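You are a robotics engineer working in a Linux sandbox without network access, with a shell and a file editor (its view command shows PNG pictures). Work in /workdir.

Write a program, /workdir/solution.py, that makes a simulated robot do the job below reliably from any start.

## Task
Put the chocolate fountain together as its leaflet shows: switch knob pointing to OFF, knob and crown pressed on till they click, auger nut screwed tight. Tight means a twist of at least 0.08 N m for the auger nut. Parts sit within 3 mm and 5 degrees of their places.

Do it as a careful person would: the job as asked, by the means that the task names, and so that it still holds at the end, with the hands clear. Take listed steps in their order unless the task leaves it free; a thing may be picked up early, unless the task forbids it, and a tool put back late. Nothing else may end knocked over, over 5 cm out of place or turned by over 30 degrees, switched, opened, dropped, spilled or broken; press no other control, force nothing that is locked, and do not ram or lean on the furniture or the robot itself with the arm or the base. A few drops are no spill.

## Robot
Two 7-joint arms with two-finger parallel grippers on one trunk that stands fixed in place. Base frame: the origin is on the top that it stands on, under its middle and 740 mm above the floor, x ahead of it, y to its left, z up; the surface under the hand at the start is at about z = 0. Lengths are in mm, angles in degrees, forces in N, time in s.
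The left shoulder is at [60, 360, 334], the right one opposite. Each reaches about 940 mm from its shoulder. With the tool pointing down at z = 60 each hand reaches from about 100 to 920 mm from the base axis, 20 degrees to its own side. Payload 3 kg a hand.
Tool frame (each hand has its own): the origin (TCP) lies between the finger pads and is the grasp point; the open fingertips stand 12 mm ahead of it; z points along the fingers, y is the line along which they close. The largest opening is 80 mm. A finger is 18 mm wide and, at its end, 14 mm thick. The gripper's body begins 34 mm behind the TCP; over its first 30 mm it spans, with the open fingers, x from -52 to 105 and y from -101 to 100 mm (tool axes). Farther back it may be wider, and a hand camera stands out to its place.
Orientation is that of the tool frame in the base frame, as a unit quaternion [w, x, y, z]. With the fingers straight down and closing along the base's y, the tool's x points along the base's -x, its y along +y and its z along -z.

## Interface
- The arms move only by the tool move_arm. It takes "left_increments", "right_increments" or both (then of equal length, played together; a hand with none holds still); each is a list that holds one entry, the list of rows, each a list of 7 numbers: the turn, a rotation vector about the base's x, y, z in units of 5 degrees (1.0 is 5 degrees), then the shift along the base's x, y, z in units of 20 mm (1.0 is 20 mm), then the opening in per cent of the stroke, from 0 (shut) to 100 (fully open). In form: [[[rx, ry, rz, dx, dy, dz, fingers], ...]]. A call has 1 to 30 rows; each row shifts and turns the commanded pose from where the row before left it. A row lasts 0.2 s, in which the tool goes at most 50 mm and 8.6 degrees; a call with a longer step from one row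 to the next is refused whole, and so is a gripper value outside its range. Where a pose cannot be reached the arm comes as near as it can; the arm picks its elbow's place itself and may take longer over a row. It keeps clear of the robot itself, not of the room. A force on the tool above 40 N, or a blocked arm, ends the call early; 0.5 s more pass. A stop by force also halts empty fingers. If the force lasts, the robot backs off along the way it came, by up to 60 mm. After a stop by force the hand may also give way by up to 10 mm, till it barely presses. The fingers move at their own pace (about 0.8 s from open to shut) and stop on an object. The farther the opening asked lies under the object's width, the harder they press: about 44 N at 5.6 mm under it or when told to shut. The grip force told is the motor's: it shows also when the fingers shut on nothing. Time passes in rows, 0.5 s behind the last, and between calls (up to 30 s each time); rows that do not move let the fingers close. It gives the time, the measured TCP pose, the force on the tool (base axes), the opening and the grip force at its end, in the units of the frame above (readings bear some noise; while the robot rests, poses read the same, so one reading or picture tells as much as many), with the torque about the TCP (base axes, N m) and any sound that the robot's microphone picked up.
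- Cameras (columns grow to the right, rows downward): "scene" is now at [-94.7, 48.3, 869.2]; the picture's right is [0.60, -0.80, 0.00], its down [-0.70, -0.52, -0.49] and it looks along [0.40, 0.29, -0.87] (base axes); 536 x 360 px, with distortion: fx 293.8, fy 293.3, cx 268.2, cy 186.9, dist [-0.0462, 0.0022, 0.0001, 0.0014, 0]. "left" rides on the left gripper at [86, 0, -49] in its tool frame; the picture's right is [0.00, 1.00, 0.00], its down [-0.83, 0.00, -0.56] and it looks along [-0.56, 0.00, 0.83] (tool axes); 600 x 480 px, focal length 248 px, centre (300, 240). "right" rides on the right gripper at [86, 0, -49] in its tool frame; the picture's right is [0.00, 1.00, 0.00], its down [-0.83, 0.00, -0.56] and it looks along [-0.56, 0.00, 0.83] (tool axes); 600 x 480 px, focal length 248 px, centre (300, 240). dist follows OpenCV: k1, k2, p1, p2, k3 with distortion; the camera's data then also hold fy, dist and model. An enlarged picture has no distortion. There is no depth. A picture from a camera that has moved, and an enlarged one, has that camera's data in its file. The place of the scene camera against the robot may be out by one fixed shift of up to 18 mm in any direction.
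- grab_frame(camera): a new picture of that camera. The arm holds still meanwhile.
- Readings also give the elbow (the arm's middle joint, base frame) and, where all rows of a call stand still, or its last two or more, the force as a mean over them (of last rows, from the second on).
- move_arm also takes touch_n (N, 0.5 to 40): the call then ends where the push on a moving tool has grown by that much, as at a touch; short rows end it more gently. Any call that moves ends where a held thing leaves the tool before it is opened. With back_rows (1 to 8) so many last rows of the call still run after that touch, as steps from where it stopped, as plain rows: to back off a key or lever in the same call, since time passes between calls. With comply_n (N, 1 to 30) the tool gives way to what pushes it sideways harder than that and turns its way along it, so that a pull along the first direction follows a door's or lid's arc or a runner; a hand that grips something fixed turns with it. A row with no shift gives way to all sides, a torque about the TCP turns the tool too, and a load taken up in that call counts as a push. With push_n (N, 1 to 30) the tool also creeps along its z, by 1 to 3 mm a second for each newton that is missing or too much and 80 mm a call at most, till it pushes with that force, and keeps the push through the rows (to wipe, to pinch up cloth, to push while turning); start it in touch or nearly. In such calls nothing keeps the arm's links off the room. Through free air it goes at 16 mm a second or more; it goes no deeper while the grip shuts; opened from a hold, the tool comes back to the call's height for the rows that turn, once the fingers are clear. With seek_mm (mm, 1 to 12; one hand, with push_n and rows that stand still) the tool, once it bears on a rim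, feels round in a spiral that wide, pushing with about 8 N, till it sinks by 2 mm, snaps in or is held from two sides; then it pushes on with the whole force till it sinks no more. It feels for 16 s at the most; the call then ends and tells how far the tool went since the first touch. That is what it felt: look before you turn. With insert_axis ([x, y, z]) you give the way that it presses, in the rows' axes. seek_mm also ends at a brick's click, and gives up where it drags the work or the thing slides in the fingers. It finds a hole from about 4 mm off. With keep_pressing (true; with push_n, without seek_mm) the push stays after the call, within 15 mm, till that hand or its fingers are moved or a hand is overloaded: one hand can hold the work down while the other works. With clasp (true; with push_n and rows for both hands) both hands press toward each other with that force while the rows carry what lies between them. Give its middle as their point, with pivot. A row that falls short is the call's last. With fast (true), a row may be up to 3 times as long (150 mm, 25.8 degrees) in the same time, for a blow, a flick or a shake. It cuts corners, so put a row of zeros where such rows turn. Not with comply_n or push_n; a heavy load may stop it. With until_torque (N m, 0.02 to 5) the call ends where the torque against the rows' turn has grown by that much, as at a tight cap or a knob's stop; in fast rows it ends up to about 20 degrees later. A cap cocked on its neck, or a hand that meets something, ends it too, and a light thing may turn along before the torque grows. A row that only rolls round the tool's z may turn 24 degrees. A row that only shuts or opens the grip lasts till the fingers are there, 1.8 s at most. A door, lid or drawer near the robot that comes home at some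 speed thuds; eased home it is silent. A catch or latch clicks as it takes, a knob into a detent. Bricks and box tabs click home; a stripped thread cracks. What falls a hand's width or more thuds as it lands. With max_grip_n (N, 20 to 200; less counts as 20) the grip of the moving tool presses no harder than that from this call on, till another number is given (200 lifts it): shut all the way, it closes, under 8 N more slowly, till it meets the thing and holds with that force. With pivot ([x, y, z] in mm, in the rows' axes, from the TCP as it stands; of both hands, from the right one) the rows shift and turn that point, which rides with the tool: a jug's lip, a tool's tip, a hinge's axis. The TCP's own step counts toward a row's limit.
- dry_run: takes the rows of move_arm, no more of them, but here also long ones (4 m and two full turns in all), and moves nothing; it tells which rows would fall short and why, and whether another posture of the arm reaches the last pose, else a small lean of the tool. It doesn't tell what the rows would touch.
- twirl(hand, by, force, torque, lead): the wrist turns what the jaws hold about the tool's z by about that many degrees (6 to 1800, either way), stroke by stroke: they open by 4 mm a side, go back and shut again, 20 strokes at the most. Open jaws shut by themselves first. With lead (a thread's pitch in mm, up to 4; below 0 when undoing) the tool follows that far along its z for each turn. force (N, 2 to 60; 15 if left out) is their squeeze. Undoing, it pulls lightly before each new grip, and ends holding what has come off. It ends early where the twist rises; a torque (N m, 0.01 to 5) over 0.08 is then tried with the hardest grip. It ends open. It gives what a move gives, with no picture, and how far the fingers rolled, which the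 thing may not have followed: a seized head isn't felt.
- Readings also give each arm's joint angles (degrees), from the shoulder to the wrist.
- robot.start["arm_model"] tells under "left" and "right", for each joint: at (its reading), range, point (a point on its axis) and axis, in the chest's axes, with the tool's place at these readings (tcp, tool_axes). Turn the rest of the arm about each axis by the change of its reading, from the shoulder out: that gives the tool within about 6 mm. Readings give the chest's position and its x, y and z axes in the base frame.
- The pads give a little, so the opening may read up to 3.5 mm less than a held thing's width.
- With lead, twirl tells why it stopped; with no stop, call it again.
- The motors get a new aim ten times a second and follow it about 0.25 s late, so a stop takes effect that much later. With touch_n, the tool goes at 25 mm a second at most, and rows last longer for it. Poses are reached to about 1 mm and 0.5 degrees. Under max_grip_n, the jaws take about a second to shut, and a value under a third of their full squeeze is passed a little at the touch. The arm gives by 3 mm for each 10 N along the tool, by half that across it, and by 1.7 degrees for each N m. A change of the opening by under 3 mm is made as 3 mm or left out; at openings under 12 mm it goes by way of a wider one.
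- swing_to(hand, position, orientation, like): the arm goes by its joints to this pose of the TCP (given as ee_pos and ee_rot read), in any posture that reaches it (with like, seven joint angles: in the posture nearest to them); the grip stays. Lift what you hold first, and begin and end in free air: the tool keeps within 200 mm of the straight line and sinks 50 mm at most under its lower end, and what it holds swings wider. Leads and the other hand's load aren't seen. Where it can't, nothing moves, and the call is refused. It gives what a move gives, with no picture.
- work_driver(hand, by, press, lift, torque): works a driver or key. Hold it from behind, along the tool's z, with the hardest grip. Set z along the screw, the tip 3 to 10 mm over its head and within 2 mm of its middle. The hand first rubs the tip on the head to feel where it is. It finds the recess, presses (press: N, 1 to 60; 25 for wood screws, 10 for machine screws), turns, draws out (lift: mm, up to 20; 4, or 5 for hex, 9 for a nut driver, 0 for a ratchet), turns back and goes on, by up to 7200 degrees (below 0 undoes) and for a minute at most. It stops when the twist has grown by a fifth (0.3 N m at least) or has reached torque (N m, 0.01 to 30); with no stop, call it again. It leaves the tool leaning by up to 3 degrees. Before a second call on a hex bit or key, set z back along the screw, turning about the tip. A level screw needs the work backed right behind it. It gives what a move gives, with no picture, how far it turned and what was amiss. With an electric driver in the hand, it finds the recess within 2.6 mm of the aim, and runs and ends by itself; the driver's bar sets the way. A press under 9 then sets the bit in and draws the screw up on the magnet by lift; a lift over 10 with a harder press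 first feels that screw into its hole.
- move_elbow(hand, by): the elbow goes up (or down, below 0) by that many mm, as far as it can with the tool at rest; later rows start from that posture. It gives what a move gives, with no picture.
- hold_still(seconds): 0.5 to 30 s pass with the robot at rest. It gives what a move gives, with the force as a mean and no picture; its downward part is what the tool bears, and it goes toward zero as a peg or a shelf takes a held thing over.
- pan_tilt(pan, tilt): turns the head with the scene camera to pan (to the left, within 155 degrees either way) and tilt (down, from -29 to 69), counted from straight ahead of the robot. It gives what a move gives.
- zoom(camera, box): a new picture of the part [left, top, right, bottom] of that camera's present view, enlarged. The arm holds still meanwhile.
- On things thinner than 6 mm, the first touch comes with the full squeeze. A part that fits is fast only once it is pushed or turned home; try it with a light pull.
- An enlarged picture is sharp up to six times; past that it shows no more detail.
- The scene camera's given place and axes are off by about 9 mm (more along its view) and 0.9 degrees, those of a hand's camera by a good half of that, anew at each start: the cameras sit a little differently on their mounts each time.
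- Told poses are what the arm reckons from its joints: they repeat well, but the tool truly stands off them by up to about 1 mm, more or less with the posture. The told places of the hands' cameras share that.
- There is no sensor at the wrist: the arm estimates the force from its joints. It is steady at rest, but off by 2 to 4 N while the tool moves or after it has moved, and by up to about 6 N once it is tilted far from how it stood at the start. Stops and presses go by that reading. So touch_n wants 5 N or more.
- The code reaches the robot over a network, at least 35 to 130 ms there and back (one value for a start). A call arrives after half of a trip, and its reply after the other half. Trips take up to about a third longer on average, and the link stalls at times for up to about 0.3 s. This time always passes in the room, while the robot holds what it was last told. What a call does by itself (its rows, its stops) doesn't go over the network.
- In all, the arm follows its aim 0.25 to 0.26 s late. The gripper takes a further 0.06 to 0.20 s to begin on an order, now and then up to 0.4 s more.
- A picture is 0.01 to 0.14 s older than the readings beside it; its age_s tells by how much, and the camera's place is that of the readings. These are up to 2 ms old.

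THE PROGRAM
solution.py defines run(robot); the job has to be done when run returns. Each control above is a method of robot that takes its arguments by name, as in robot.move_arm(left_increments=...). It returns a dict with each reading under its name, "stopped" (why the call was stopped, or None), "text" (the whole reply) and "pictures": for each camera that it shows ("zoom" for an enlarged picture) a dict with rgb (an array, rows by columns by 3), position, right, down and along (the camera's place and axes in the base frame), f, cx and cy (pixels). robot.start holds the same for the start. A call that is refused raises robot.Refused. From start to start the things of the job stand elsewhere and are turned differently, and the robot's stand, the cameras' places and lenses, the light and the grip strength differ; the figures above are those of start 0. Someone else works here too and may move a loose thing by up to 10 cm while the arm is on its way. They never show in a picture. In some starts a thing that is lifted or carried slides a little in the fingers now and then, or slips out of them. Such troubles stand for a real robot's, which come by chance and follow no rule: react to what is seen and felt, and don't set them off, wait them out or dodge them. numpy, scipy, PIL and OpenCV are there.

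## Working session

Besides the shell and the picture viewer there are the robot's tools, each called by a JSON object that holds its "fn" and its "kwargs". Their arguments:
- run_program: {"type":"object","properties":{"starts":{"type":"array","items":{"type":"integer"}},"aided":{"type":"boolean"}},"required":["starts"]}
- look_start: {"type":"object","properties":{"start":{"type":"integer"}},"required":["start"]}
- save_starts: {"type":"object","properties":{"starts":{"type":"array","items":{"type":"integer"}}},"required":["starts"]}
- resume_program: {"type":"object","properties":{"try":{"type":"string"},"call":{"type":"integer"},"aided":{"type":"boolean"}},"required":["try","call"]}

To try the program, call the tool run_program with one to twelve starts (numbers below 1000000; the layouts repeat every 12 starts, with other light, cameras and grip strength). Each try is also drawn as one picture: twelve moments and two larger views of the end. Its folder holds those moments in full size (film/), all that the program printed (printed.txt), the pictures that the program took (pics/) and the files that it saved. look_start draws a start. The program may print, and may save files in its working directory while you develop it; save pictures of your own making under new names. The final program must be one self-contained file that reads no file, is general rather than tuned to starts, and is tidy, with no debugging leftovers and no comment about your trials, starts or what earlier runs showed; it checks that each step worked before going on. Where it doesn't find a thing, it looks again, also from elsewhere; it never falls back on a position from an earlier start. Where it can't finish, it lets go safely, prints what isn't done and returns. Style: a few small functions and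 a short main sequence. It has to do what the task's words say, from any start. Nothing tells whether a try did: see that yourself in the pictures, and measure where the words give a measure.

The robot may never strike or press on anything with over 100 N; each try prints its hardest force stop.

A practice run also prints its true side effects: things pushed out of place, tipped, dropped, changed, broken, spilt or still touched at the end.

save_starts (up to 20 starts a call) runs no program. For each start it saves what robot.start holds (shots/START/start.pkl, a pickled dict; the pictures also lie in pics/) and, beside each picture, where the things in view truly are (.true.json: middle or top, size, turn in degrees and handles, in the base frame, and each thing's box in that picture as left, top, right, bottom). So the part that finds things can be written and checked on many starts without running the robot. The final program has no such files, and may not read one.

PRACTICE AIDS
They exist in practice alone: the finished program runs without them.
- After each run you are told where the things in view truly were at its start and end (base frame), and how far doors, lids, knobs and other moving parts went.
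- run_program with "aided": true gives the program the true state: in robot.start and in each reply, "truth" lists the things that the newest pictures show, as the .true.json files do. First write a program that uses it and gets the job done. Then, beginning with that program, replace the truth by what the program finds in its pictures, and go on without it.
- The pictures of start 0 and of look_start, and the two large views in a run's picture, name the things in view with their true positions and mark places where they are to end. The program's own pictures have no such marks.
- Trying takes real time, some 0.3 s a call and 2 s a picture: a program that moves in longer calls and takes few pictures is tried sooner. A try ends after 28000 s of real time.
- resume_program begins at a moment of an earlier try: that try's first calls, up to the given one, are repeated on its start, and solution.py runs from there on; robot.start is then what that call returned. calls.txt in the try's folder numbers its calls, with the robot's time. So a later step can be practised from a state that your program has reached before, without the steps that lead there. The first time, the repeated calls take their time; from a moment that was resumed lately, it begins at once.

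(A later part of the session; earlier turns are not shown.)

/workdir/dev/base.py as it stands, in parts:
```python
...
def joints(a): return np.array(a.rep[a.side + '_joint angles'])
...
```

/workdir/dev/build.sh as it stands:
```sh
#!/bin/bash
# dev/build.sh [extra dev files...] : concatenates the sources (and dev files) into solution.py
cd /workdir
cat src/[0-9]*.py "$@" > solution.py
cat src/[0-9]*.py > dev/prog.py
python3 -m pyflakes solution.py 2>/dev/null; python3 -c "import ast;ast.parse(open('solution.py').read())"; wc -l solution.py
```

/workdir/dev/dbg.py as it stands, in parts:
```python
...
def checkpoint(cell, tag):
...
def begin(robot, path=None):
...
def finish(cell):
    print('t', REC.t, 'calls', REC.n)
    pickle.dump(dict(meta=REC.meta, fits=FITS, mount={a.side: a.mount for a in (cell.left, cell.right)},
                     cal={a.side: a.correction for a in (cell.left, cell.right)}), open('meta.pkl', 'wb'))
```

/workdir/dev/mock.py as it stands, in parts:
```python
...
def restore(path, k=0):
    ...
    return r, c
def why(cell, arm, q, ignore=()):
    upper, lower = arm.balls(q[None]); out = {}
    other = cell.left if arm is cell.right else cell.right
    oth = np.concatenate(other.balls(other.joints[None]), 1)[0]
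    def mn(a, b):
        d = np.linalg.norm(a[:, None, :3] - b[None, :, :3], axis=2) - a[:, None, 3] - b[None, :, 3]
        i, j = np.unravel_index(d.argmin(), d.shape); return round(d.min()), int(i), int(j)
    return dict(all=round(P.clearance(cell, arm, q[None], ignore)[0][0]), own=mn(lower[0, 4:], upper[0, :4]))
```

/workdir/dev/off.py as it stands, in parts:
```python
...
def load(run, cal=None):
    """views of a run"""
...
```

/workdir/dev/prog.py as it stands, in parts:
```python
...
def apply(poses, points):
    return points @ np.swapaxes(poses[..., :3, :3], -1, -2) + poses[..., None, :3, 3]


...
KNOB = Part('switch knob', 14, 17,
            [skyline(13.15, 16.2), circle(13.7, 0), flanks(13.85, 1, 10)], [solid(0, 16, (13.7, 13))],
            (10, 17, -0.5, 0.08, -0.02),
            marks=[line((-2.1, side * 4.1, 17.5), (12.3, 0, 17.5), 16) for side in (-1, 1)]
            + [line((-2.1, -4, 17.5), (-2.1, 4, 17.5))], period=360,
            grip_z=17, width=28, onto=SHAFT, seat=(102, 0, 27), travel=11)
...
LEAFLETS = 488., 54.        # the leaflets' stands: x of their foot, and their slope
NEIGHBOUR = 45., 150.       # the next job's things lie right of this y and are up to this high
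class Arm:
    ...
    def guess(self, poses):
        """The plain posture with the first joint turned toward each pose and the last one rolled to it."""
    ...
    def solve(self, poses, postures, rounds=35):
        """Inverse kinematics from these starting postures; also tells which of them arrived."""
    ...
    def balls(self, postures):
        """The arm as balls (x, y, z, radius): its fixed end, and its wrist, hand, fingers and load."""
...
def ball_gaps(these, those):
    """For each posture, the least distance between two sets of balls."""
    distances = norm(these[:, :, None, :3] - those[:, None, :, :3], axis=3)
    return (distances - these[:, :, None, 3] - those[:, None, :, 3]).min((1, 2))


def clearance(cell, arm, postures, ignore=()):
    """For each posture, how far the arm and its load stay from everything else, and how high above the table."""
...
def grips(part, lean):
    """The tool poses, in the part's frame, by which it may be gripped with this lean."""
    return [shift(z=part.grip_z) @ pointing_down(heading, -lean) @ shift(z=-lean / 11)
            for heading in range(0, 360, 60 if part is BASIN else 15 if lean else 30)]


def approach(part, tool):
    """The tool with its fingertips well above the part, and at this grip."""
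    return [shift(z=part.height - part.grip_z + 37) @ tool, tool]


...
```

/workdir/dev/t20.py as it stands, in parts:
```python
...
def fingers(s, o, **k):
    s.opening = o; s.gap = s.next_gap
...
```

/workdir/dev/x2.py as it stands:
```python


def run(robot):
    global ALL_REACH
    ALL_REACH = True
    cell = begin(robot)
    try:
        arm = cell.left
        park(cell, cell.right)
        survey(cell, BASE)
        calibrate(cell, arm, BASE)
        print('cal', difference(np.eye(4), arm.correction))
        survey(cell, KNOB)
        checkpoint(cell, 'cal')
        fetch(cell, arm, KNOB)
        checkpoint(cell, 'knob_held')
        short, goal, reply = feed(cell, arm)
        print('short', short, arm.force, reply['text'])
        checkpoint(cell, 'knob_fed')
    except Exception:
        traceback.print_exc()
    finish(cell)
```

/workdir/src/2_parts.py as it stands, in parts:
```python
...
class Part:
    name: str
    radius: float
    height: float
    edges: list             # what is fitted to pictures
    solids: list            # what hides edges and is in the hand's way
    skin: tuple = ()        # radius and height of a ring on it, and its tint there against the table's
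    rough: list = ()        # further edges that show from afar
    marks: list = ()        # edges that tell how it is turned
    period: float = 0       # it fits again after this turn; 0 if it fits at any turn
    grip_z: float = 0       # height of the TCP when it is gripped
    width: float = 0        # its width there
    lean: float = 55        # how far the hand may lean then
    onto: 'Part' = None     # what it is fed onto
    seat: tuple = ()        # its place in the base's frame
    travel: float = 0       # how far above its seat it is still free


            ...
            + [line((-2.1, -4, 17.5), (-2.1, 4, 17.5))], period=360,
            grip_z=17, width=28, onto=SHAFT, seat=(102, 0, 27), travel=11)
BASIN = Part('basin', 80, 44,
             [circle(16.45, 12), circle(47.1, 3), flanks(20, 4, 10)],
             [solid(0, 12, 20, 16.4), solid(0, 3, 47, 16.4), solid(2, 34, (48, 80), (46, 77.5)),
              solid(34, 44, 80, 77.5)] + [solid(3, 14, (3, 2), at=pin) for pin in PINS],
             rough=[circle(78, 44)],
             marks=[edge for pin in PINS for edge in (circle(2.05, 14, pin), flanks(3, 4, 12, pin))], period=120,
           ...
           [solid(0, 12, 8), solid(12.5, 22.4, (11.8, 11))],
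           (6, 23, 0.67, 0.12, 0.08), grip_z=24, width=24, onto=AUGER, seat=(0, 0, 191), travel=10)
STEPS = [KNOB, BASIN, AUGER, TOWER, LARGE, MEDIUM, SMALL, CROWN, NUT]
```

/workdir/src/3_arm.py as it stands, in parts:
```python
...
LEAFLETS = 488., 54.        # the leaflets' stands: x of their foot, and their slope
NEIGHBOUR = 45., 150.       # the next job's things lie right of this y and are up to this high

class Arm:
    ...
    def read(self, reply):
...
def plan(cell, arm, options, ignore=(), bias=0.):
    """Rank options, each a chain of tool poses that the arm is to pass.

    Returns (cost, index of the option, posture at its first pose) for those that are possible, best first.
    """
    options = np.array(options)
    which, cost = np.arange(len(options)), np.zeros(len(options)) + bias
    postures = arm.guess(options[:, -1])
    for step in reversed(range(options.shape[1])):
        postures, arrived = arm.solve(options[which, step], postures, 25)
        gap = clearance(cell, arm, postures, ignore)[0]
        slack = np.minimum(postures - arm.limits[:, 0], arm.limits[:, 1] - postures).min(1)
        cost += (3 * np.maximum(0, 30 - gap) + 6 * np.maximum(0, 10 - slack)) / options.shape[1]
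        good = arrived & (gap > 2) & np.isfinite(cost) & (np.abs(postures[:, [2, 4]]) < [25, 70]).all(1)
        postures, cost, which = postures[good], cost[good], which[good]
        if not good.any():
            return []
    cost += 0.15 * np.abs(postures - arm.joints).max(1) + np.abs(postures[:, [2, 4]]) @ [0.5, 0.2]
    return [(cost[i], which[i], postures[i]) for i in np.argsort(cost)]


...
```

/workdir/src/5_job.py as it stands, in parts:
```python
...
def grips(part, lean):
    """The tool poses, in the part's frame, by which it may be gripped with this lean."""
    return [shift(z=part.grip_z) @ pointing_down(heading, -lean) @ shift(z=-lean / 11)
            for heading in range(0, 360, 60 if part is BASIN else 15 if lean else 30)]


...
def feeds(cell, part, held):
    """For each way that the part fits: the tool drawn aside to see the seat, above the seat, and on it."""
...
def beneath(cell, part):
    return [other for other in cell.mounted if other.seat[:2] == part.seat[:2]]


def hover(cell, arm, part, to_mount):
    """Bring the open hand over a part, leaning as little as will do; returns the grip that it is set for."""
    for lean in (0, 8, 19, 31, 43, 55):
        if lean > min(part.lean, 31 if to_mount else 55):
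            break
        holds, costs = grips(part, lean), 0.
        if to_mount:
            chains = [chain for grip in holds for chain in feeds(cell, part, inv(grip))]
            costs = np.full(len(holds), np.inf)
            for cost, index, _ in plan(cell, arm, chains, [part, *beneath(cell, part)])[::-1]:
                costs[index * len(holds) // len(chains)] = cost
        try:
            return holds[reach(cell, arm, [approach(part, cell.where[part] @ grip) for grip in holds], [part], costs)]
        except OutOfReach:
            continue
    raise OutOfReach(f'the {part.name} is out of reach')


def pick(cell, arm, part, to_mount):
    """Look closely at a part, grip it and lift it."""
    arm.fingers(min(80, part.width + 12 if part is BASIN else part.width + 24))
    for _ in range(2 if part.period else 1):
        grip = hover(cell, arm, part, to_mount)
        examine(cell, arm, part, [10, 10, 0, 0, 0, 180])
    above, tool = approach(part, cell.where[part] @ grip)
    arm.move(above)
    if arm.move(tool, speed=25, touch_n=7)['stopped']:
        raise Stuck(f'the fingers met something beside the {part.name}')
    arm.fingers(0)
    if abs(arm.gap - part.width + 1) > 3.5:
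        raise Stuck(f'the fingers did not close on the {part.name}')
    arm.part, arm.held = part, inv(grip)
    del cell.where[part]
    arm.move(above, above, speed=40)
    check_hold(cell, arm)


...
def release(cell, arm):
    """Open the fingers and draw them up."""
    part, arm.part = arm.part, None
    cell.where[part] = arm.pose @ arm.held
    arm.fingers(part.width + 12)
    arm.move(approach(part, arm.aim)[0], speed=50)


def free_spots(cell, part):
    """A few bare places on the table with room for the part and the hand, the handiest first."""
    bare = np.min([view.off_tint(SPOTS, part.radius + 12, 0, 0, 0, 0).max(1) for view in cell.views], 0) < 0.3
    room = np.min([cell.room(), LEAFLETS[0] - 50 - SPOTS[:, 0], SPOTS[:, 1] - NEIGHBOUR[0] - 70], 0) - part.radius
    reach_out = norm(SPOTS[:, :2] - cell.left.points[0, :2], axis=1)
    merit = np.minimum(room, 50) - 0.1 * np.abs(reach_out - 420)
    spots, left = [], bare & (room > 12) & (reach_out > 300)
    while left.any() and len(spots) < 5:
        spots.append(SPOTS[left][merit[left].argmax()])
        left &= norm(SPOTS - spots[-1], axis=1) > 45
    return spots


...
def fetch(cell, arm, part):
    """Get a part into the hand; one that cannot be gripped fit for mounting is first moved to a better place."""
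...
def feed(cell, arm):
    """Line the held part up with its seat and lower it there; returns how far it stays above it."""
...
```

```bash
cd /workdir; grep -v "^ " runs/024_start0/printed.txt | head -12; cat > dev/t22.py <<'E'
from mock import *
from prog import *
import prog
r,c=restore('/workdir/runs/024_start0/ck_cal.pkl'); r.state['stopped']=None
arm=c.left; part=KNOB; arm.opening=52
print({p.name:v[:3,3] for p,v in c.where.items()})
for lean in (43,55):
  for g in grips(part,lean):
    ch=approach(part,c.where[part]@g)
    out=[]
    for p in ch:
        q,ok=arm.solve(p[None],arm.guess(p[None]),25); out+= [q[0].round(),ok[0],clearance(c,arm,q,[part])[0].round(1)]
    if out[1] and out[4]: print(lean,*out)
E
cd dev; python3 t22.py
```

```text
[2] t=2.7 reach [ 400. -260.  400.] lean 0 q [ 26. -38.  -8. 144.  -5.  74.  21.] plan-q [-9.  1.  8. -0.  5.  0. -5.] err 0.2/0.2 (1.6s)
[4] t=5.5 reach [325. 720. 325.] lean 20 q [-75. -10.  26. 128. -11.  74. -46.] plan-q [ 24.   1. -23.   0.  -4.   1.   3.] err 0.5/0.3 (1.7s)
[7] t=8.3 reach [325. 480. 326.] lean 20 q [-57. -41.  33. 150.  10.  84. -37.] plan-q [ 35.   7. -31.   0. -16.  -1.  18.] err 0.5/0.3 (1.6s)
[10] t=11.8 reach [325. 269. 325.] lean 20 q [-39. -52.  45. 149.  30.  96. -16.] plan-q [ 56.  17. -47.   2. -25. -12.  31.] err 0.7/0.1 (2.0s)
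[13] t=25.4 reach [368. 460. 111.] lean 0 q [ -42.   -8.   27.  170.   12.   18. -116.] plan-q [ 24.   1. -27.   0. -12.  -1.   8.] err 1.0/0.2 (6.2s)
[14] t=25.4 fit#10 base at [357.15 460.16  -0.17] yaw 178.0 tilt 0.0 moved [-10.67  -0.02  -0.17] [0. 0. 0.] share 1.00 (0.3s)
[17] t=35.5 reach [367. 461. 111.] lean 0 q [-70. -13.  62. 168.  33.  21.  49.] plan-q [ 52.   6. -62.   2. -33.  -3.  23.] err 1.2/0.2 (5.6s)
[18] t=35.5 fit#11 base at [367.64 470.55  -0.16] yaw 178.0 tilt 0.0 moved [10.49 10.39  0.01] [0. 0. 0.] share 1.00 (0.3s)
[20] t=38.8 reach [367. 460. 230.] lean 0 q [-58. -42.  44. 164.  35.  54.  46.] plan-q [ 39.  10. -44.   2. -35.  -8.  26.] err 0.7/0.2 (1.9s)
[21] t=38.8 fit#12 base at [367.59 470.97  -0.03] yaw 178.0 tilt 0.0 moved [-0.06  0.42  0.13] [0. 0. 0.] share 1.00 (0.2s)
[24] t=48.7 reach [368. 460. 230.] lean 0 q [ -23.  -32.    6.  166.    4.   46. -112.] plan-q [ 5.  0. -5. -0. -4. -0.  4.] err 0.5/0.4 (5.4s)
[25] t=48.7 fit#13 base at [357.6  459.64  -0.12] yaw 178.0 tilt 0.0 moved [ -9.99 -11.34  -0.1 ] [0. 0. 0.] share 1.00 (0.2s)
{'base': array([362.9, 465.1,   0. ]), 'switch shaft': array([261. , 468.4,  26. ]), 'basin': array([385.4, 689.1,   0. ]), 'large tier': array([400.2, 309.6,   0. ]), 'medium tier': array([217.2, 311.3,   0. ]), 'small tier': array([310.2, 194.8,   0. ]), 'tower': array([232.9, 800.6,   0. ]), 'drying stand': array([199.4, 649.4,   0. ]), 'crown': array([402.1, 174.7,   0. ]), 'auger nut': array([176.4, 554.5,   0. ]), 'switch knob': array([110.2, 253.5,   0. ]), 'auger': array([199.4, 649.4,  12. ])}
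43 [ 155.  -78. -107.  171.  -82.  112.   34.] True [-11.] [ 20.  25.  49. 171. -62.  54.  23.] True [-11.3]
43 [-22.  46.  76. 171. -65.  79.  31.] True [-9.2] [ 27.  20.  39. 171. -47.  46.  19.] True [-14.6]
43 [-25.  37.  75. 171. -55.  68.  32.] True [0.1] [ 27.  18.  35. 171. -36.  43.  17.] True [-15.6]
43 [-32.  37.  74. 171. -51.  65.  35.] True [7.9] [ 17.  19.  37. 171. -30.  42.  19.] True [-14.1]
43 [158.  36. -75. 171.  52.  66. -33.] True [5.3] [107.  18. -35. 171.  32.  42. -18.] True [-15.1]
43 [153.  40. -76. 171.  59.  72. -31.] True [-4.1] [101.  18. -36. 171.  41.  44. -18.] True [-15.5]
43 [151.  54. -76. 171.  71.  88. -32.] True [-11.] [104.  21. -43. 171.  53.  49. -21.] True [-13.4]
43 [ 110.  -47. -132.  169.  156.  -12. -112.] True [-29.] [ 117.  -52. -137.  167.  141.   -7.  -96.] True [-42.9]
43 [  26.  -46.  136.  170. -158.   -9.  115.] True [-33.] [  17.  -51.  141.  168. -145.   -3.  102.] True [-46.]
43 [  18.  -50.  124.  169. -143.  -15.   94.] True [-29.] [  10.  -53.  131.  168. -128.  -10.   80.] True [-32.4]
55 [ 83.  10.   6. 170. -25.  56.   1.] True [-28.2] [ 73.  21.  12. 166. -35.  52.   9.] True [-28.2]
55 [ 73.  11.   8. 168. -18.  57.   1.] True [-8.6] [ 71.  21.   8. 165. -24.  51.   6.] True [-33.7]
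55 [ 71.  11.   4. 167. -10.  57.   0.] True [-6.3] [ 69.  21.   4. 164. -13.  50.   3.] True [-34.9]
55 [ 66.  11.   1. 166.  -2.  57.   0.] True [-6.3] [ 66.  21.   1. 164.  -3.  50.   1.] True [-22.9]
55 [ 62.  11.  -2. 167.   6.  57.  -0.] True [1.7] [ 62.  21.  -2. 164.   7.  50.  -2.] True [1.7]
55 [ 57.  11.  -5. 167.  14.  57.  -1.] True [-2.8] [ 59.  21.  -5. 165.  17.  51.  -4.] True [-2.8]
55 [ 56.  10. -11. 169.  22.  57.  -2.] True [-11.] [ 58.  21. -10. 165.  29.  51.  -8.] True [-11.]
55 [ 36.   9.   0. 171.  27.  55.  -0.] True [-11.] [ 53.  21. -12. 167.  39.  51. -10.] True [-11.]
55 [ 99.  22. -60. 171.  55.  68. -15.] True [-23.] [ 56.  22. -20. 168.  52.  54. -15.] True [-23.]
55 [-57. -71. 112. 171.  84. 117. -28.] True [-25.8] [ 37.  21. -11. 171.  57.  51. -14.] True [-29.]
55 [  94.  -66. -130.  165.  134.  -27.  -96.] True [-38.] [  93.  -74. -133.  163.  117.  -30.  -84.] True [-46.]
55 [  64.  -58.  149.  171. -140.  -14.  116.] True [-48.] [  58.  -64.  155.  165. -137.  -11.  116.] True [-48.]
55 [  49.  -59.  144.  168. -146.  -16.  116.] True [-46.] [  50.  -67.  142.  168. -118.  -17.   87.] True [-48.]
55 [  36.  -60.  138.  165. -148.  -21.  114.] True [-46.] [  39.  -70.  137.  165. -121.  -24.   87.] True [-46.]
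55 [  30.  -67.  128.  163. -134.  -30.   96.] True [-29.] [  28.  -73.  134.  160. -124.  -30.   91.] True [-40.9]
55 [ 46.  14.  45. 171. -44.  61.   9.] True [-20.5] [ 73.  22.  18. 168. -46.  53.  13.] True [-20.5]
```

```bash
cd /workdir; python3 - <<'E'
p='/workdir/src/5_job.py'; s=open(p).read()
s=s.replace("range(0, 360, 60 if part is BASIN else 15 if lean else 30)]","range(0, 360, 60 if part is BASIN else 6 if lean > 40 else 15)]")
s=s.replace("""    for lean in (0, 8, 19, 31, 43, 55):
        if lean > min(part.lean, 31 if to_mount else 55):
            break
""","""    for lean in (0, 8, 19, 31, 41, 48, 55):
        if lean > part.lean and (to_mount or part is BASIN):
            break
""")
s=s.replace("arm.fingers(min(80, part.width + 12 if part is BASIN else part.width + 24))","arm.fingers(part.width + 12)")
s=s.replace("""            chains = [chain for grip in holds for chain in feeds(cell, part, inv(grip))]
            costs = np.full(len(holds), np.inf)
            for cost, index, _ in plan(cell, arm, chains, [part, *beneath(cell, part)])[::-1]:
                costs[index * len(holds) // len(chains)] = cost
""","""            kinds = holds if part.period else holds[:1]
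            chains = [chain for grip in kinds for chain in feeds(cell, part, inv(grip))]
            costs = np.full(len(kinds), np.inf)
            for cost, index, _ in plan(cell, arm, chains, [part, *beneath(cell, part)])[::-1]:
                costs[index * len(kinds) // len(chains)] = cost
""")
open(p,'w').write(s)
p='/workdir/src/2_parts.py'; s=open(p).read()
s=s.replace("    lean: float = 55        # how far the hand may lean then\n","    lean: float = 19        # how far the hand may lean when it mounts it\n")
s=s.replace("grip_z=17, width=28,","grip_z=17, width=28, lean=31,").replace("grip_z=24, width=24,","grip_z=24, width=24, lean=0,")
open(p,'w').write(s)
p='/workdir/src/3_arm.py'; s=open(p).read()
s=s.replace("(np.abs(postures[:, [2, 4]]) < [25, 70]).all(1)","(np.abs(postures[:, [2, 4]]) < [30, 70]).all(1)")
open(p,'w').write(s)
E
dev/build.sh dev/dbg.py dev/x2.py; cd dev; python3 t22.py | grep -v "^43" | awk '{print}' | grep -v "\[-" | head; timeout 570 python3 t20.py 0 6 7 8 | sed "s/'//g" | awk '/base r/{printf "\n%s: ", $0; next}{printf "%s |", $0}' | sed 's/  */ /g'
```

```text
1013 solution.py
{'base': array([362.9, 465.1,   0. ]), 'switch shaft': array([261. , 468.4,  26. ]), 'basin': array([385.4, 689.1,   0. ]), 'large tier': array([400.2, 309.6,   0. ]), 'medium tier': array([217.2, 311.3,   0. ]), 'small tier': array([310.2, 194.8,   0. ]), 'tower': array([232.9, 800.6,   0. ]), 'drying stand': array([199.4, 649.4,   0. ]), 'crown': array([402.1, 174.7,   0. ]), 'auger nut': array([176.4, 554.5,   0. ]), 'switch knob': array([110.2, 253.5,   0. ]), 'auger': array([199.4, 649.4,  12. ])}
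55 [ 62.  11.  -2. 167.   6.  57.  -0.] True [1.7] [ 62.  21.  -2. 164.   7.  50.  -2.] True [1.7]
55 [ 60.  11.  -3. 167.   9.  57.  -0.] True [2.8] [ 61.  21.  -3. 164.  11.  50.  -3.] True [2.8]

0 base r 320.0: switch knob [55/163, 55/164, 55/107, 31/144, 31/144, 31/170] 6s | basin [0/144, 0/144, 0/155] 1s | auger [0/169, 0/169, 0/162] 1s | tower [0/141, 0/141, 0/146] 2s | large tier [0/163, 0/161] 2s | medium tier [41/170, 41/120, 0/151, 0/154] 4s | small tier [8/168, 8/150] 2s | crown [0/156, 0/160] 1s | auger nut [31/165, 31/129, 0/151, 0/160] 2s |
6 base r 343.0: switch knob [48/169, 48/169, 48/114, 19/147, 19/147, 19/169] 8s | basin [0/143, 0/143, 0/151] 1s | auger [0/167, 0/167, 0/158] 1s | tower [0/155, 0/155, 0/143] 1s | large tier [0/165, 0/150] 1s | medium tier [31/168, 31/128, 0/149, 0/151] 3s | small tier [8/168, 8/146] 1s | crown [0/158, 0/156] 1s | auger nut [48/171, 48/113, 0/150, 0/157] 2s |
7 base r 332.0: switch knob [41/165, 41/166, 41/120, 31/145, 31/145, 31/161] 4s | basin [0/144, 0/144, 0/153] 1s | auger [0/166, 0/166, 0/159] 1s | tower [19/164, 19/163, 19/131] 2s | large tier [0/163, 0/150] 1s | medium tier [48/168, 48/114, 0/151, 0/152] 3s | small tier [8/171, 8/148] 1s | crown [0/156, 0/159] 1s | auger nut [31/170, 31/129, 0/150, 0/159] 2s |
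8 base r 304.0: switch knob [48/164, 48/164, 48/116, 31/152, 31/152, 31/165] 5s | basin [8/138, 8/138, 8/153] 1s | auger [0/169, 0/169, 0/163] 1s | tower [8/147, 8/147, 8/142] 3s | large tier [8/158, 8/149] 1s | medium tier [41/170, 41/120, 8/146, 8/151] 2s | small tier [8/167, 8/153] 1s | crown [0/154, 0/169] 1s | auger nut [19/168, 19/139, 0/151, 0/163] 2s |
```

```bash
cd /workdir/dev; python3 - <<'E'
s=open('mock.py').read()
s=s[:s.index('def why')]+'''def why(cell, arm, q, ignore=()):
    upper, lower = arm.balls(q[None]); x, y, z, radius = np.moveaxis(lower[0], 1, 0); out = {}
    foot, slope = P.LEAFLETS[0], np.radians(P.LEAFLETS[1])
    G = {'leaf': np.maximum((foot - x) * np.sin(slope) + z * np.cos(slope), z - 280), 'neigh': np.maximum(y - P.NEIGHBOUR[0], z - P.NEIGHBOUR[1]),
         'table': np.where(np.arange(len(z)) < len(P.HAND) + 6, z - 4, np.inf)}
    posts = [('trunk', 0, 0, 900, 60)] + [(f'ped{i}', *arm.points[0, :2], *step) for i, step in enumerate(P.PEDESTAL)]
    posts += [(f'{part.name}{i}', *P.apply(pose, np.array([[at_x, at_y, top]]))[0], max(radii[:2]))
              for part, pose in cell.where.items() if part not in ignore for i, (at_x, at_y, _, top, *radii) in enumerate(part.solids)]
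    for n, px, py, top, size in posts: G[n] = np.hypot(np.maximum(np.hypot(x - px, y - py) - size, 0), np.maximum(z - top, 0))
    res = [(round(float((g - radius).min()), 1), n, int((g - radius).argmin()) - 6) for n, g in G.items()]
    other = cell.left if arm is cell.right else cell.right
    res += [(round(float(P.ball_gaps(lower[:, 4:], upper[:, :4])[0]), 1), 'own', 0),
            (round(float(P.ball_gaps(np.concatenate([upper, lower], 1), np.concatenate(other.balls(other.joints[None]), 1))[0]), 1), 'other', 0)]
    return sorted(res)[:3]
'''
open('mock.py','w').write(s)
s=open('t22.py').read().replace("arm.opening=52","arm.opening=40").replace("(43,55)","(48,55)").replace("clearance(c,arm,q,[part])[0].round(1)]","why(c,arm,q[0],[part])[:2]]").replace("if out[1] and out[4]:","if out[1] and out[4] and abs(out[3][2])<30:")
open('t22.py','w').write(s)
E
python3 t22.py
```

```text
{'base': array([362.9, 465.1,   0. ]), 'switch shaft': array([261. , 468.4,  26. ]), 'basin': array([385.4, 689.1,   0. ]), 'large tier': array([400.2, 309.6,   0. ]), 'medium tier': array([217.2, 311.3,   0. ]), 'small tier': array([310.2, 194.8,   0. ]), 'tower': array([232.9, 800.6,   0. ]), 'drying stand': array([199.4, 649.4,   0. ]), 'crown': array([402.1, 174.7,   0. ]), 'auger nut': array([176.4, 554.5,   0. ]), 'switch knob': array([110.2, 253.5,   0. ]), 'auger': array([199.4, 649.4,  12. ])}
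48 [ -1.  30.  72. 171. -56.  69.  21.] True [(-11.0, 'ped0', 20), (-9.4, 'trunk', 17)] [ 81.  16.   3. 171. -34.  43.   6.] True [(-11.0, 'ped0', 20), (-9.4, 'trunk', 17)]
48 [  1.  24.  70. 171. -49.  64.  19.] True [(-11.0, 'ped0', 20), (-7.1, 'trunk', 17)] [ 72.  16.   9. 170. -33.  44.   8.] True [(-11.0, 'ped0', 20), (-8.8, 'neigh', 17)]
48 [  2.  20.  68. 171. -43.  60.  17.] True [(-8.4, 'ped0', 20), (0.3, 'trunk', 17)] [ 70.  16.   8. 170. -29.  43.   7.] True [(-13.6, 'neigh', 17), (-8.4, 'ped0', 20)]
48 [  4.  16.  65. 171. -37.  58.  14.] True [(-5.3, 'ped0', 20), (9.7, 'ped1', 20)] [ 70.  16.   6. 170. -24.  43.   5.] True [(-16.4, 'neigh', 17), (-6.9, 'ped1', 12)]
48 [  7.  14.  61. 171. -31.  55.  12.] True [(-2.2, 'ped0', 20), (12.0, 'ped1', 12)] [ 69.  16.   5. 169. -19.  43.   4.] True [(-17.4, 'neigh', 17), (-6.7, 'ped1', 12)]
48 [ 10.  12.  57. 171. -25.  54.  11.] True [(1.0, 'ped0', 20), (12.1, 'ped1', 12)] [ 68.  16.   4. 169. -14.  43.   3.] True [(-16.3, 'neigh', 17), (-6.4, 'ped1', 12)]
48 [122.  13. -60. 171.  28.  55. -12.] True [(-1.0, 'ped0', 22), (12.0, 'ped1', 13)] [ 61.  16.  -4. 169.  17.  43.  -4.] True [(-6.6, 'ped1', 13), (-1.0, 'ped0', 22)]
48 [124.  15. -63. 171.  34.  57. -14.] True [(-4.2, 'ped0', 22), (10.8, 'ped1', 22)] [ 60.  16.  -6. 169.  22.  43.  -5.] True [(-6.8, 'ped1', 13), (-4.2, 'ped0', 22)]
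48 [126.  18. -67. 171.  40.  59. -16.] True [(-7.3, 'ped0', 22), (7.7, 'ped1', 22)] [ 60.  16.  -7. 170.  27.  43.  -6.] True [(-7.3, 'ped0', 22), (-6.8, 'ped1', 13)]
48 [128.  22. -69. 171.  47.  62. -18.] True [(-10.2, 'ped0', 22), (4.8, 'ped1', 22)] [ 59.  17.  -9. 170.  32.  44.  -7.] True [(-10.2, 'ped0', 22), (-6.5, 'ped1', 13)]
48 [130.  27. -72. 171.  54.  67. -20.] True [(-11.0, 'ped0', 22), (1.9, 'ped1', 22)] [ 50.  16.  -3. 171.  33.  43.  -6.] True [(-11.0, 'ped0', 22), (-6.0, 'ped1', 13)]
48 [131.  34. -73. 171.  61.  74. -23.] True [(-11.0, 'ped0', 22), (-0.7, 'ped1', 22)] [ 55.  16. -10. 171.  40.  44.  -9.] True [(-11.0, 'ped0', 22), (-5.2, 'ped1', 13)]
48 [-46. -44. 106. 171.  68.  84. -26.] True [(-17.4, 'ped0', 8), (-3.1, 'ped1', 22)] [ 65.  18. -20. 171.  49.  47. -13.] True [(-17.4, 'ped0', 8), (-4.2, 'ped1', 13)]
48 [ 160.  -93. -112.  169.  -87.  131.   34.] True [(-20.8, 'ped0', 0), (-5.8, 'ped1', 0)] [ 60.  18.  24. 171. -52.  48.  14.] True [(-20.8, 'ped0', 0), (-5.8, 'ped1', 0)]
48 [ -3.  38.  74. 171. -64.  77.  24.] True [(-11.7, 'ped0', 0), (-6.4, 'trunk', 17)] [ 71.  17.  14. 171. -43.  45.  11.] True [(-11.7, 'ped0', 0), (-6.4, 'trunk', 17)]
55 [ 83.  10.   6. 170. -25.  56.   1.] True [(-28.2, 'trunk', 17), (-11.0, 'ped0', 20)] [ 73.  21.  12. 166. -35.  52.   9.] True [(-28.2, 'trunk', 17), (-19.3, 'neigh', 17)]
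55 [ 74.  10.  12. 169. -24.  57.   2.] True [(-25.0, 'trunk', 17), (-10.6, 'ped0', 20)] [ 72.  21.  11. 166. -31.  51.   8.] True [(-26.6, 'neigh', 17), (-25.0, 'trunk', 17)]
55 [ 73.  11.  10. 168. -20.  57.   1.] True [(-15.3, 'trunk', 17), (-7.7, 'ped0', 20)] [ 71.  21.   9. 165. -26.  51.   7.] True [(-31.9, 'neigh', 17), (-15.3, 'trunk', 17)]
55 [ 73.  11.   7. 168. -17.  57.   1.] True [(-6.3, 'neigh', 17), (-4.6, 'ped0', 20)] [ 71.  21.   7. 165. -21.  51.   5.] True [(-35.0, 'neigh', 17), (-4.6, 'ped0', 20)]
55 [ 72.  11.   5. 167. -13.  57.   1.] True [(-6.3, 'neigh', 17), (-1.4, 'ped0', 20)] [ 71.  21.   5. 164. -17.  51.   4.] True [(-36.1, 'neigh', 17), (-1.4, 'ped0', 20)]
55 [ 71.  11.   4. 167. -10.  57.   0.] True [(-6.3, 'neigh', 17), (1.7, 'ped0', 20)] [ 69.  21.   4. 164. -13.  50.   3.] True [(-34.9, 'neigh', 17), (1.7, 'ped0', 20)]
55 [ 69.  11.   3. 167.  -7.  57.   0.] True [(-6.3, 'neigh', 17), (4.9, 'ped0', 20)] [ 68.  21.   3. 164.  -9.  50.   2.] True [(-31.7, 'neigh', 17), (3.9, 'table', 10)]
55 [ 67.  11.   1. 166.  -4.  57.   0.] True [(-6.3, 'neigh', 17), (8.0, 'ped0', 20)] [ 66.  21.   1. 164.  -5.  50.   1.] True [(-26.3, 'neigh', 17), (3.9, 'table', 10)]
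55 [ 65.  11.   0. 166.  -1.  57.   0.] True [(-6.3, 'neigh', 17), (11.0, 'ped0', 20)] [ 65.  21.   0. 164.  -1.  50.   0.] True [(-18.9, 'neigh', 17), (3.9, 'table', 10)]
55 [ 63.  11.  -1. 166.   3.  57.  -0.] True [(-6.3, 'neigh', 17), (9.1, 'ped0', 22)] [ 64.  21.  -1. 164.   3.  50.  -1.] True [(-9.5, 'neigh', 17), (3.9, 'table', 10)]
55 [ 62.  11.  -2. 167.   6.  57.  -0.] True [(1.7, 'neigh', 17), (6.0, 'ped0', 22)] [ 62.  21.  -2. 164.   7.  50.  -2.] True [(1.7, 'neigh', 17), (3.9, 'table', 10)]
55 [ 60.  11.  -3. 167.   9.  57.  -0.] True [(2.9, 'ped0', 22), (14.7, 'neigh', 17)] [ 61.  21.  -3. 164.  11.  50.  -3.] True [(2.9, 'ped0', 22), (3.9, 'table', 11)]
55 [ 58.  11.  -4. 167.  12.  57.  -1.] True [(-0.3, 'ped0', 22), (14.7, 'ped1', 22)] [ 59.  21.  -5. 164.  15.  50.  -4.] True [(-0.3, 'ped0', 22), (3.9, 'table', 10)]
55 [ 57.  11.  -6. 168.  15.  57.  -1.] True [(-3.4, 'ped0', 22), (11.6, 'ped1', 22)] [ 58.  21.  -6. 165.  20.  51.  -5.] True [(-3.4, 'ped0', 22), (3.9, 'table', 10)]
55 [ 57.  11.  -9. 168.  19.  57.  -1.] True [(-6.5, 'ped0', 22), (8.5, 'ped1', 22)] [ 58.  21.  -8. 165.  24.  51.  -6.] True [(-6.5, 'ped0', 22), (3.9, 'table', 10)]
55 [ 56.  10. -11. 169.  22.  57.  -2.] True [(-9.5, 'ped0', 22), (5.5, 'ped1', 22)] [ 58.  21. -10. 165.  29.  51.  -8.] True [(-9.5, 'ped0', 22), (3.9, 'table', 10)]
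55 [ 53.  10. -11. 169.  25.  56.  -2.] True [(-11.0, 'ped0', 22), (2.6, 'ped1', 22)] [ 57.  21. -12. 166.  33.  52.  -9.] True [(-11.0, 'ped0', 22), (2.6, 'ped1', 22)]
55 [ 34.  10.   3. 171.  25.  55.   1.] True [(-11.0, 'ped0', 22), (-0.1, 'ped1', 22)] [ 57.  21. -14. 166.  38.  52. -10.] True [(-11.0, 'ped0', 22), (-0.1, 'ped1', 22)]
55 [ 58.  10. -21. 171.  34.  57.  -4.] True [(-12.3, 'ped0', 8), (-2.6, 'ped1', 22)] [ 42.  20.  -5. 168.  37.  49.  -7.] True [(-12.3, 'ped0', 8), (-4.1, 'medium tier1', 11)]
55 [ 85.  15. -47. 171.  45.  61. -10.] True [(-21.7, 'ped0', 8), (-6.7, 'ped1', 8)] [ 57.  22. -18. 168.  47.  54. -13.] True [(-21.7, 'ped0', 8), (-6.7, 'medium tier1', 11)]
55 [ 99.  22. -60. 171.  55.  68. -15.] True [(-23.0, 'ped0', 8), (-16.2, 'ped1', 8)] [ 56.  22. -20. 168.  52.  54. -15.] True [(-23.0, 'ped0', 8), (-16.2, 'ped1', 8)]
55 [-70. -36. 113. 171.  66.  82. -22.] True [(-23.0, 'ped0', 8), (-23.0, 'ped1', 8)] [ 37.  20.  -7. 170.  50.  50. -11.] True [(-24.8, 'ped0', 9), (-23.0, 'ped1', 8)]
55 [-62. -55. 111. 171.  77. 101. -26.] True [(-23.0, 'ped0', 6), (-23.0, 'ped1', 8)] [ 32.  20.  -5. 171.  53.  49. -12.] True [(-29.0, 'ped0', 9), (-23.0, 'ped1', 8)]
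55 [ 38.  17.  53. 171. -49.  64.  12.] True [(-23.0, 'ped0', 0), (-10.2, 'ped1', 0)] [ 73.  22.  19. 168. -49.  54.  14.] True [(-23.0, 'ped0', 0), (-10.2, 'ped1', 0)]
55 [ 59.  11.  33. 171. -38.  58.   6.] True [(-15.8, 'ped0', 0), (-13.7, 'trunk', 17)] [ 73.  22.  17. 167. -44.  53.  12.] True [(-15.8, 'ped0', 0), (-13.7, 'trunk', 17)]
55 [ 97.   9.  -4. 171. -26.  54.  -0.] True [(-24.1, 'trunk', 17), (-11.0, 'ped0', 20)] [ 74.  21.  14. 167. -39.  52.  10.] True [(-24.1, 'trunk', 17), (-11.0, 'ped0', 20)]
```

```bash
cd /workdir/dev; cat > t23.py <<'E'
from t20 import *
mine={'fountain base','steel basin','auger','tower','large tier','medium tier','small tier','switch knob','crown','auger nut','drying stand'}
for k in range(12):
    out=[]
    seen=set()
    for f in glob.glob(f'/workdir/shots/{k}/pics/*.true.json'):
        for t in json.load(open(f))['things']:
            key=(t['name'],tuple(t['centre']))
            if t['name'] not in mine and key not in seen and 'leaflet' not in t['name']:
                seen.add(key); out.append(f"{t['name']} {np.round(t['centre']).astype(int).tolist()} {np.round(t['size']).astype(int).tolist()}")
    print(k,'; '.join(out))
E
python3 t23.py; python3 -c "
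import json;print(json.load(open('/workdir/shots/0/pics/000_scene.true.json'))['things'][0])"
```

```text
0 thumb nut [309, -76, 123] [24, 24, 21]; thumb nut [265, 1, 123] [24, 24, 21]; clamp ring [265, -39, 116] [97, 108, 15]; pump housing [265, -67, 97] [108, 75, 61]; thumb nut [221, -76, 123] [24, 24, 21]
1 thumb nut [309, -76, 123] [24, 24, 21]; thumb nut [265, 1, 123] [24, 24, 21]; clamp ring [265, -39, 116] [97, 108, 15]
2 thumb nut [309, -76, 123] [24, 24, 21]; thumb nut [265, 1, 123] [24, 24, 21]; clamp ring [265, -39, 116] [97, 108, 15]; pump housing [265, -67, 97] [108, 75, 61]; thumb nut [221, -76, 123] [24, 24, 21]
3 thumb nut [309, -76, 123] [24, 24, 21]; thumb nut [265, 1, 123] [24, 24, 21]; clamp ring [265, -39, 116] [97, 108, 15]
4 thumb nut [309, -76, 123] [24, 24, 21]; gable [953, 90, 66] [12, 150, 119]; thumb nut [265, 1, 123] [24, 24, 21]
5 thumb nut [309, -76, 123] [24, 24, 21]; thumb nut [265, 1, 123] [24, 24, 21]; clamp ring [265, -39, 116] [97, 108, 15]; pump housing [265, -67, 97] [108, 75, 61]
6 thumb nut [309, -76, 123] [24, 24, 21]; thumb nut [265, 1, 123] [24, 24, 21]; clamp ring [265, -39, 116] [97, 108, 15]; pump housing [265, -67, 97] [108, 75, 61]; thumb nut [221, -76, 123] [24, 24, 21]; pump motor [265, -50, 61] [170, 140, 121]
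7 thumb nut [309, -76, 123] [24, 24, 21]; thumb nut [265, 1, 123] [24, 24, 21]; clamp ring [265, -39, 116] [97, 108, 15]; pump housing [265, -67, 97] [108, 75, 61]
8 thumb nut [309, -76, 123] [24, 24, 21]; thumb nut [265, 1, 123] [24, 24, 21]; clamp ring [265, -39, 116] [97, 108, 15]; pump housing [265, -67, 97] [108, 75, 61]; thumb nut [221, -76, 123] [24, 24, 21]
9 thumb nut [309, -76, 123] [24, 24, 21]; thumb nut [265, 1, 123] [24, 24, 21]; clamp ring [265, -39, 116] [97, 108, 15]
10 thumb nut [309, -76, 123] [24, 24, 21]; thumb nut [265, 1, 123] [24, 24, 21]; clamp ring [265, -39, 116] [97, 108, 15]; pump housing [265, -67, 97] [108, 75, 61]; thumb nut [221, -76, 123] [24, 24, 21]
11 thumb nut [309, -76, 123] [24, 24, 21]; thumb nut [265, 1, 123] [24, 24, 21]; clamp ring [265, -39, 116] [97, 108, 15]
{'name': 'fountain base', 'centre': [334.0, 467.0, 40.0], 'size': [150.0, 205.0, 80.0], 'yaw': -92.0, 'tilt': 0, 'foot_top_z': [0.0, 80.0], 'box': [228, 129, 270, 180]}
```

```bash
cd /workdir; ls runs/024_start0/pics | head -20; python3 dev/mont.py v/a.png 2 0 1 runs/024_start0/pics/*_left.png 2>&1 | tail -1; cat dev/mont.py
```

```text
000_left.json
000_left.png
000_right.json
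000_right.png
000_scene.json
000_scene.png
006_left.json
006_left.png
009_left.json
009_left.png
013_left.json
013_left.png
017_zoom.json
017_zoom.png
022_zoom.json
022_zoom.png
026_zoom.json
026_zoom.png
031_zoom.json
031_zoom.png
import sys
from PIL import Image, ImageDraw
def mont(files, out, cols=3, rot=0, scale=1.0, label=True):
    ims=[Image.open(f).convert('RGB') for f in files]
    w=int(max(i.width for i in ims)*scale); h=int(max(i.height for i in ims)*scale)
    rows=(len(ims)+cols-1)//cols
    W=Image.new('RGB',(w*cols,h*rows))
    for k,(f,i) in enumerate(zip(files,ims)):
        if rot: i=i.rotate(rot)
        if scale!=1: i=i.resize((int(i.width*scale),int(i.height*scale)),Image.LANCZOS)
        if label: ImageDraw.Draw(i).text((3,3),'/'.join(f.split('/')[-3:]).replace('/pics','')[:40],fill=(255,255,0))
        W.paste(i,(w*(k%cols),h*(k//cols)))
    W.save(out)
if __name__=='__main__':
    out,cols,rot,scale=sys.argv[1],int(sys.argv[2]),int(sys.argv[3]),float(sys.argv[4])
    mont(sys.argv[5:],out,cols,rot,scale)
```

View /workdir/v/a.png

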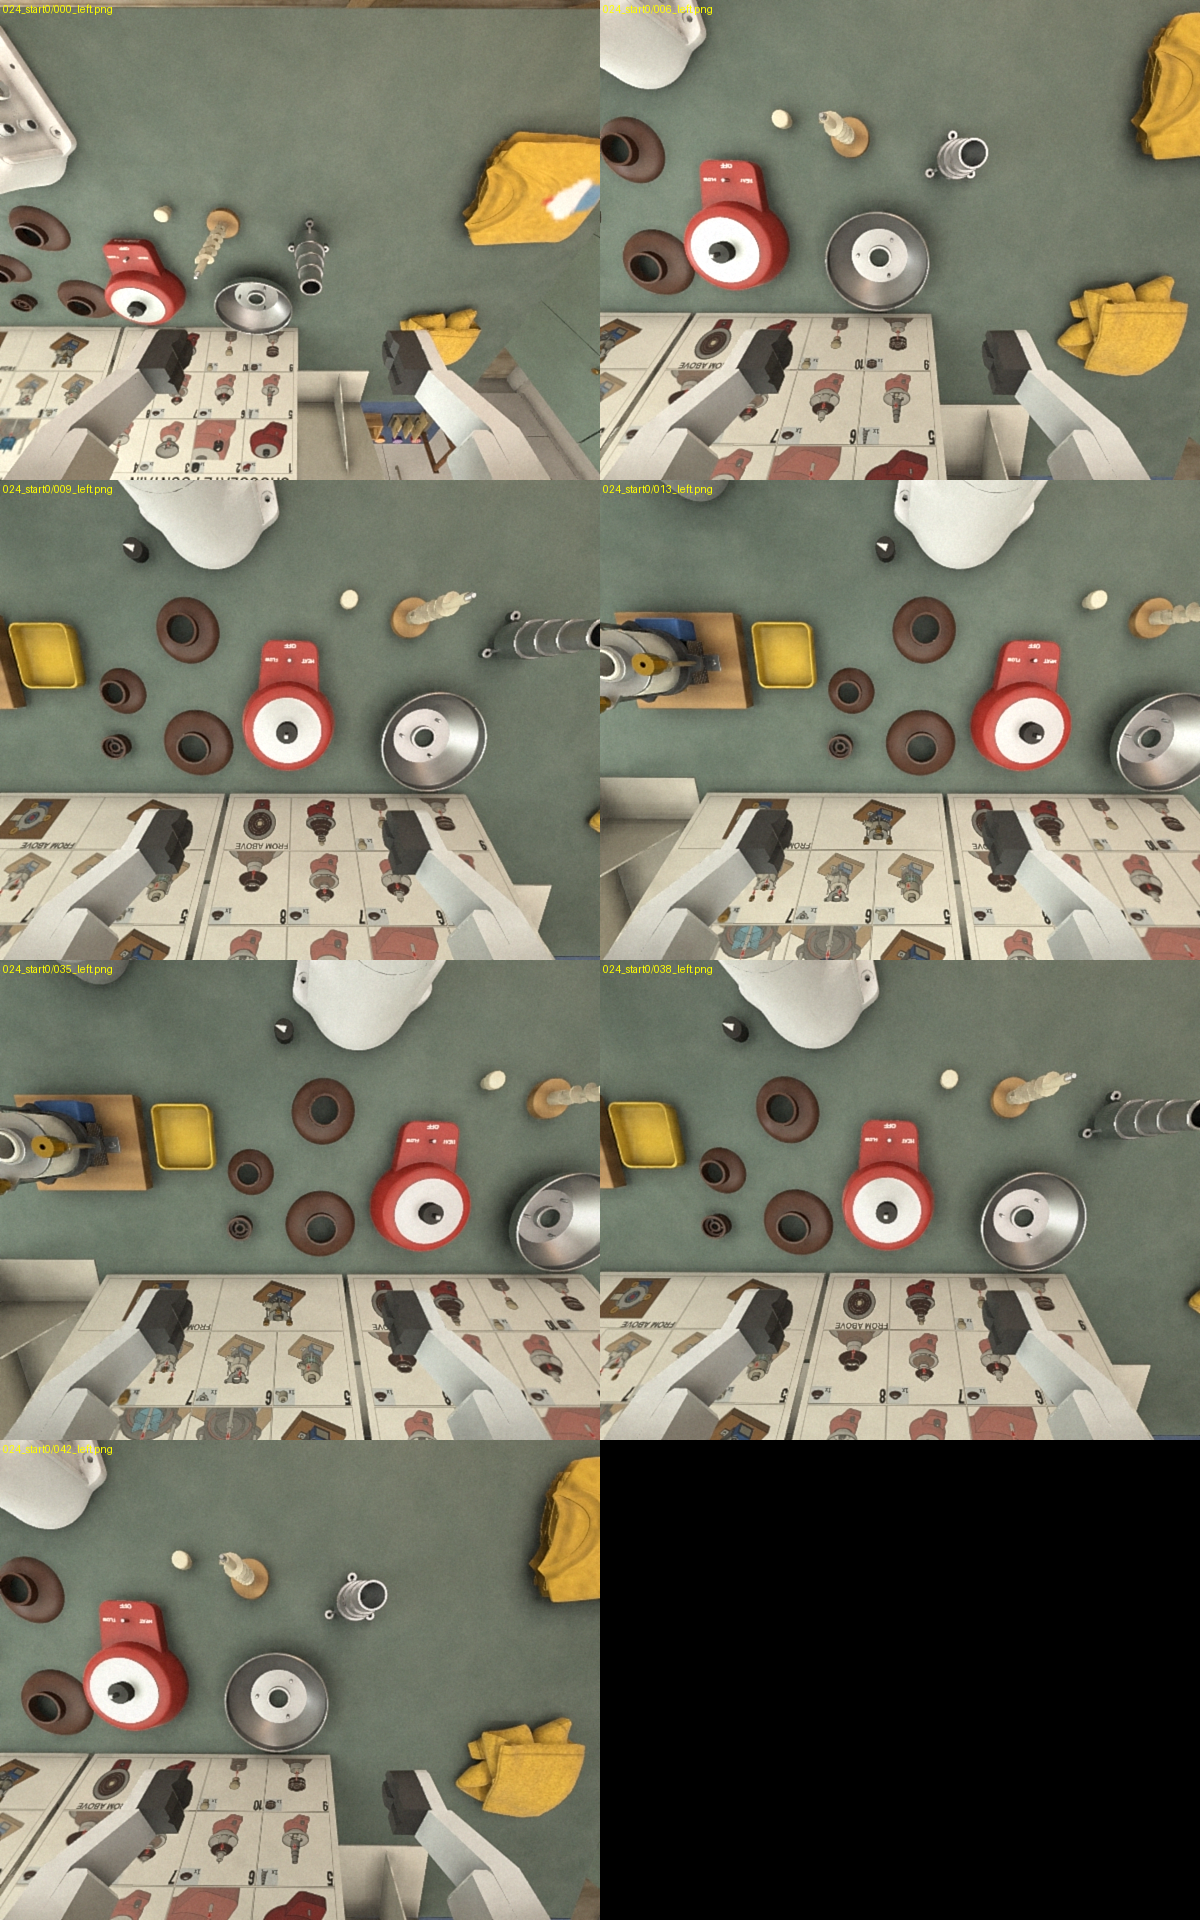

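```bash
cd /workdir; sed -i 's/^NEIGHBOUR = 45., 150. /NEIGHBOUR = 15., 140. /' src/3_arm.py; sed -i 's/SPOTS\[:, 1\] - NEIGHBOUR\[0\] - 70\]/SPOTS[:, 1] - NEIGHBOUR[0] - 100]/' src/5_job.py
cat > dev/x2.py <<'E'


def run(robot):
    cell = begin(robot, '/workdir/runs/024_start0/ck_cal.pkl')
    try:
        arm = cell.left
        fetch(cell, arm, KNOB)
        checkpoint(cell, 'knob_held')
        short, goal, reply = feed(cell, arm)
        print('short', short, arm.force, reply['text'])
        checkpoint(cell, 'knob_fed')
    except Exception:
        traceback.print_exc()
    finish(cell)
E
dev/build.sh dev/dbg.py dev/x2.py; tail -4 runs/024_start0/calls.txt
```

```text
1005 solution.py
33 58.8 s move_arm
34 58.8 s grab_frame
35 69.5 s move_arm
36 70.5 s move_arm
```

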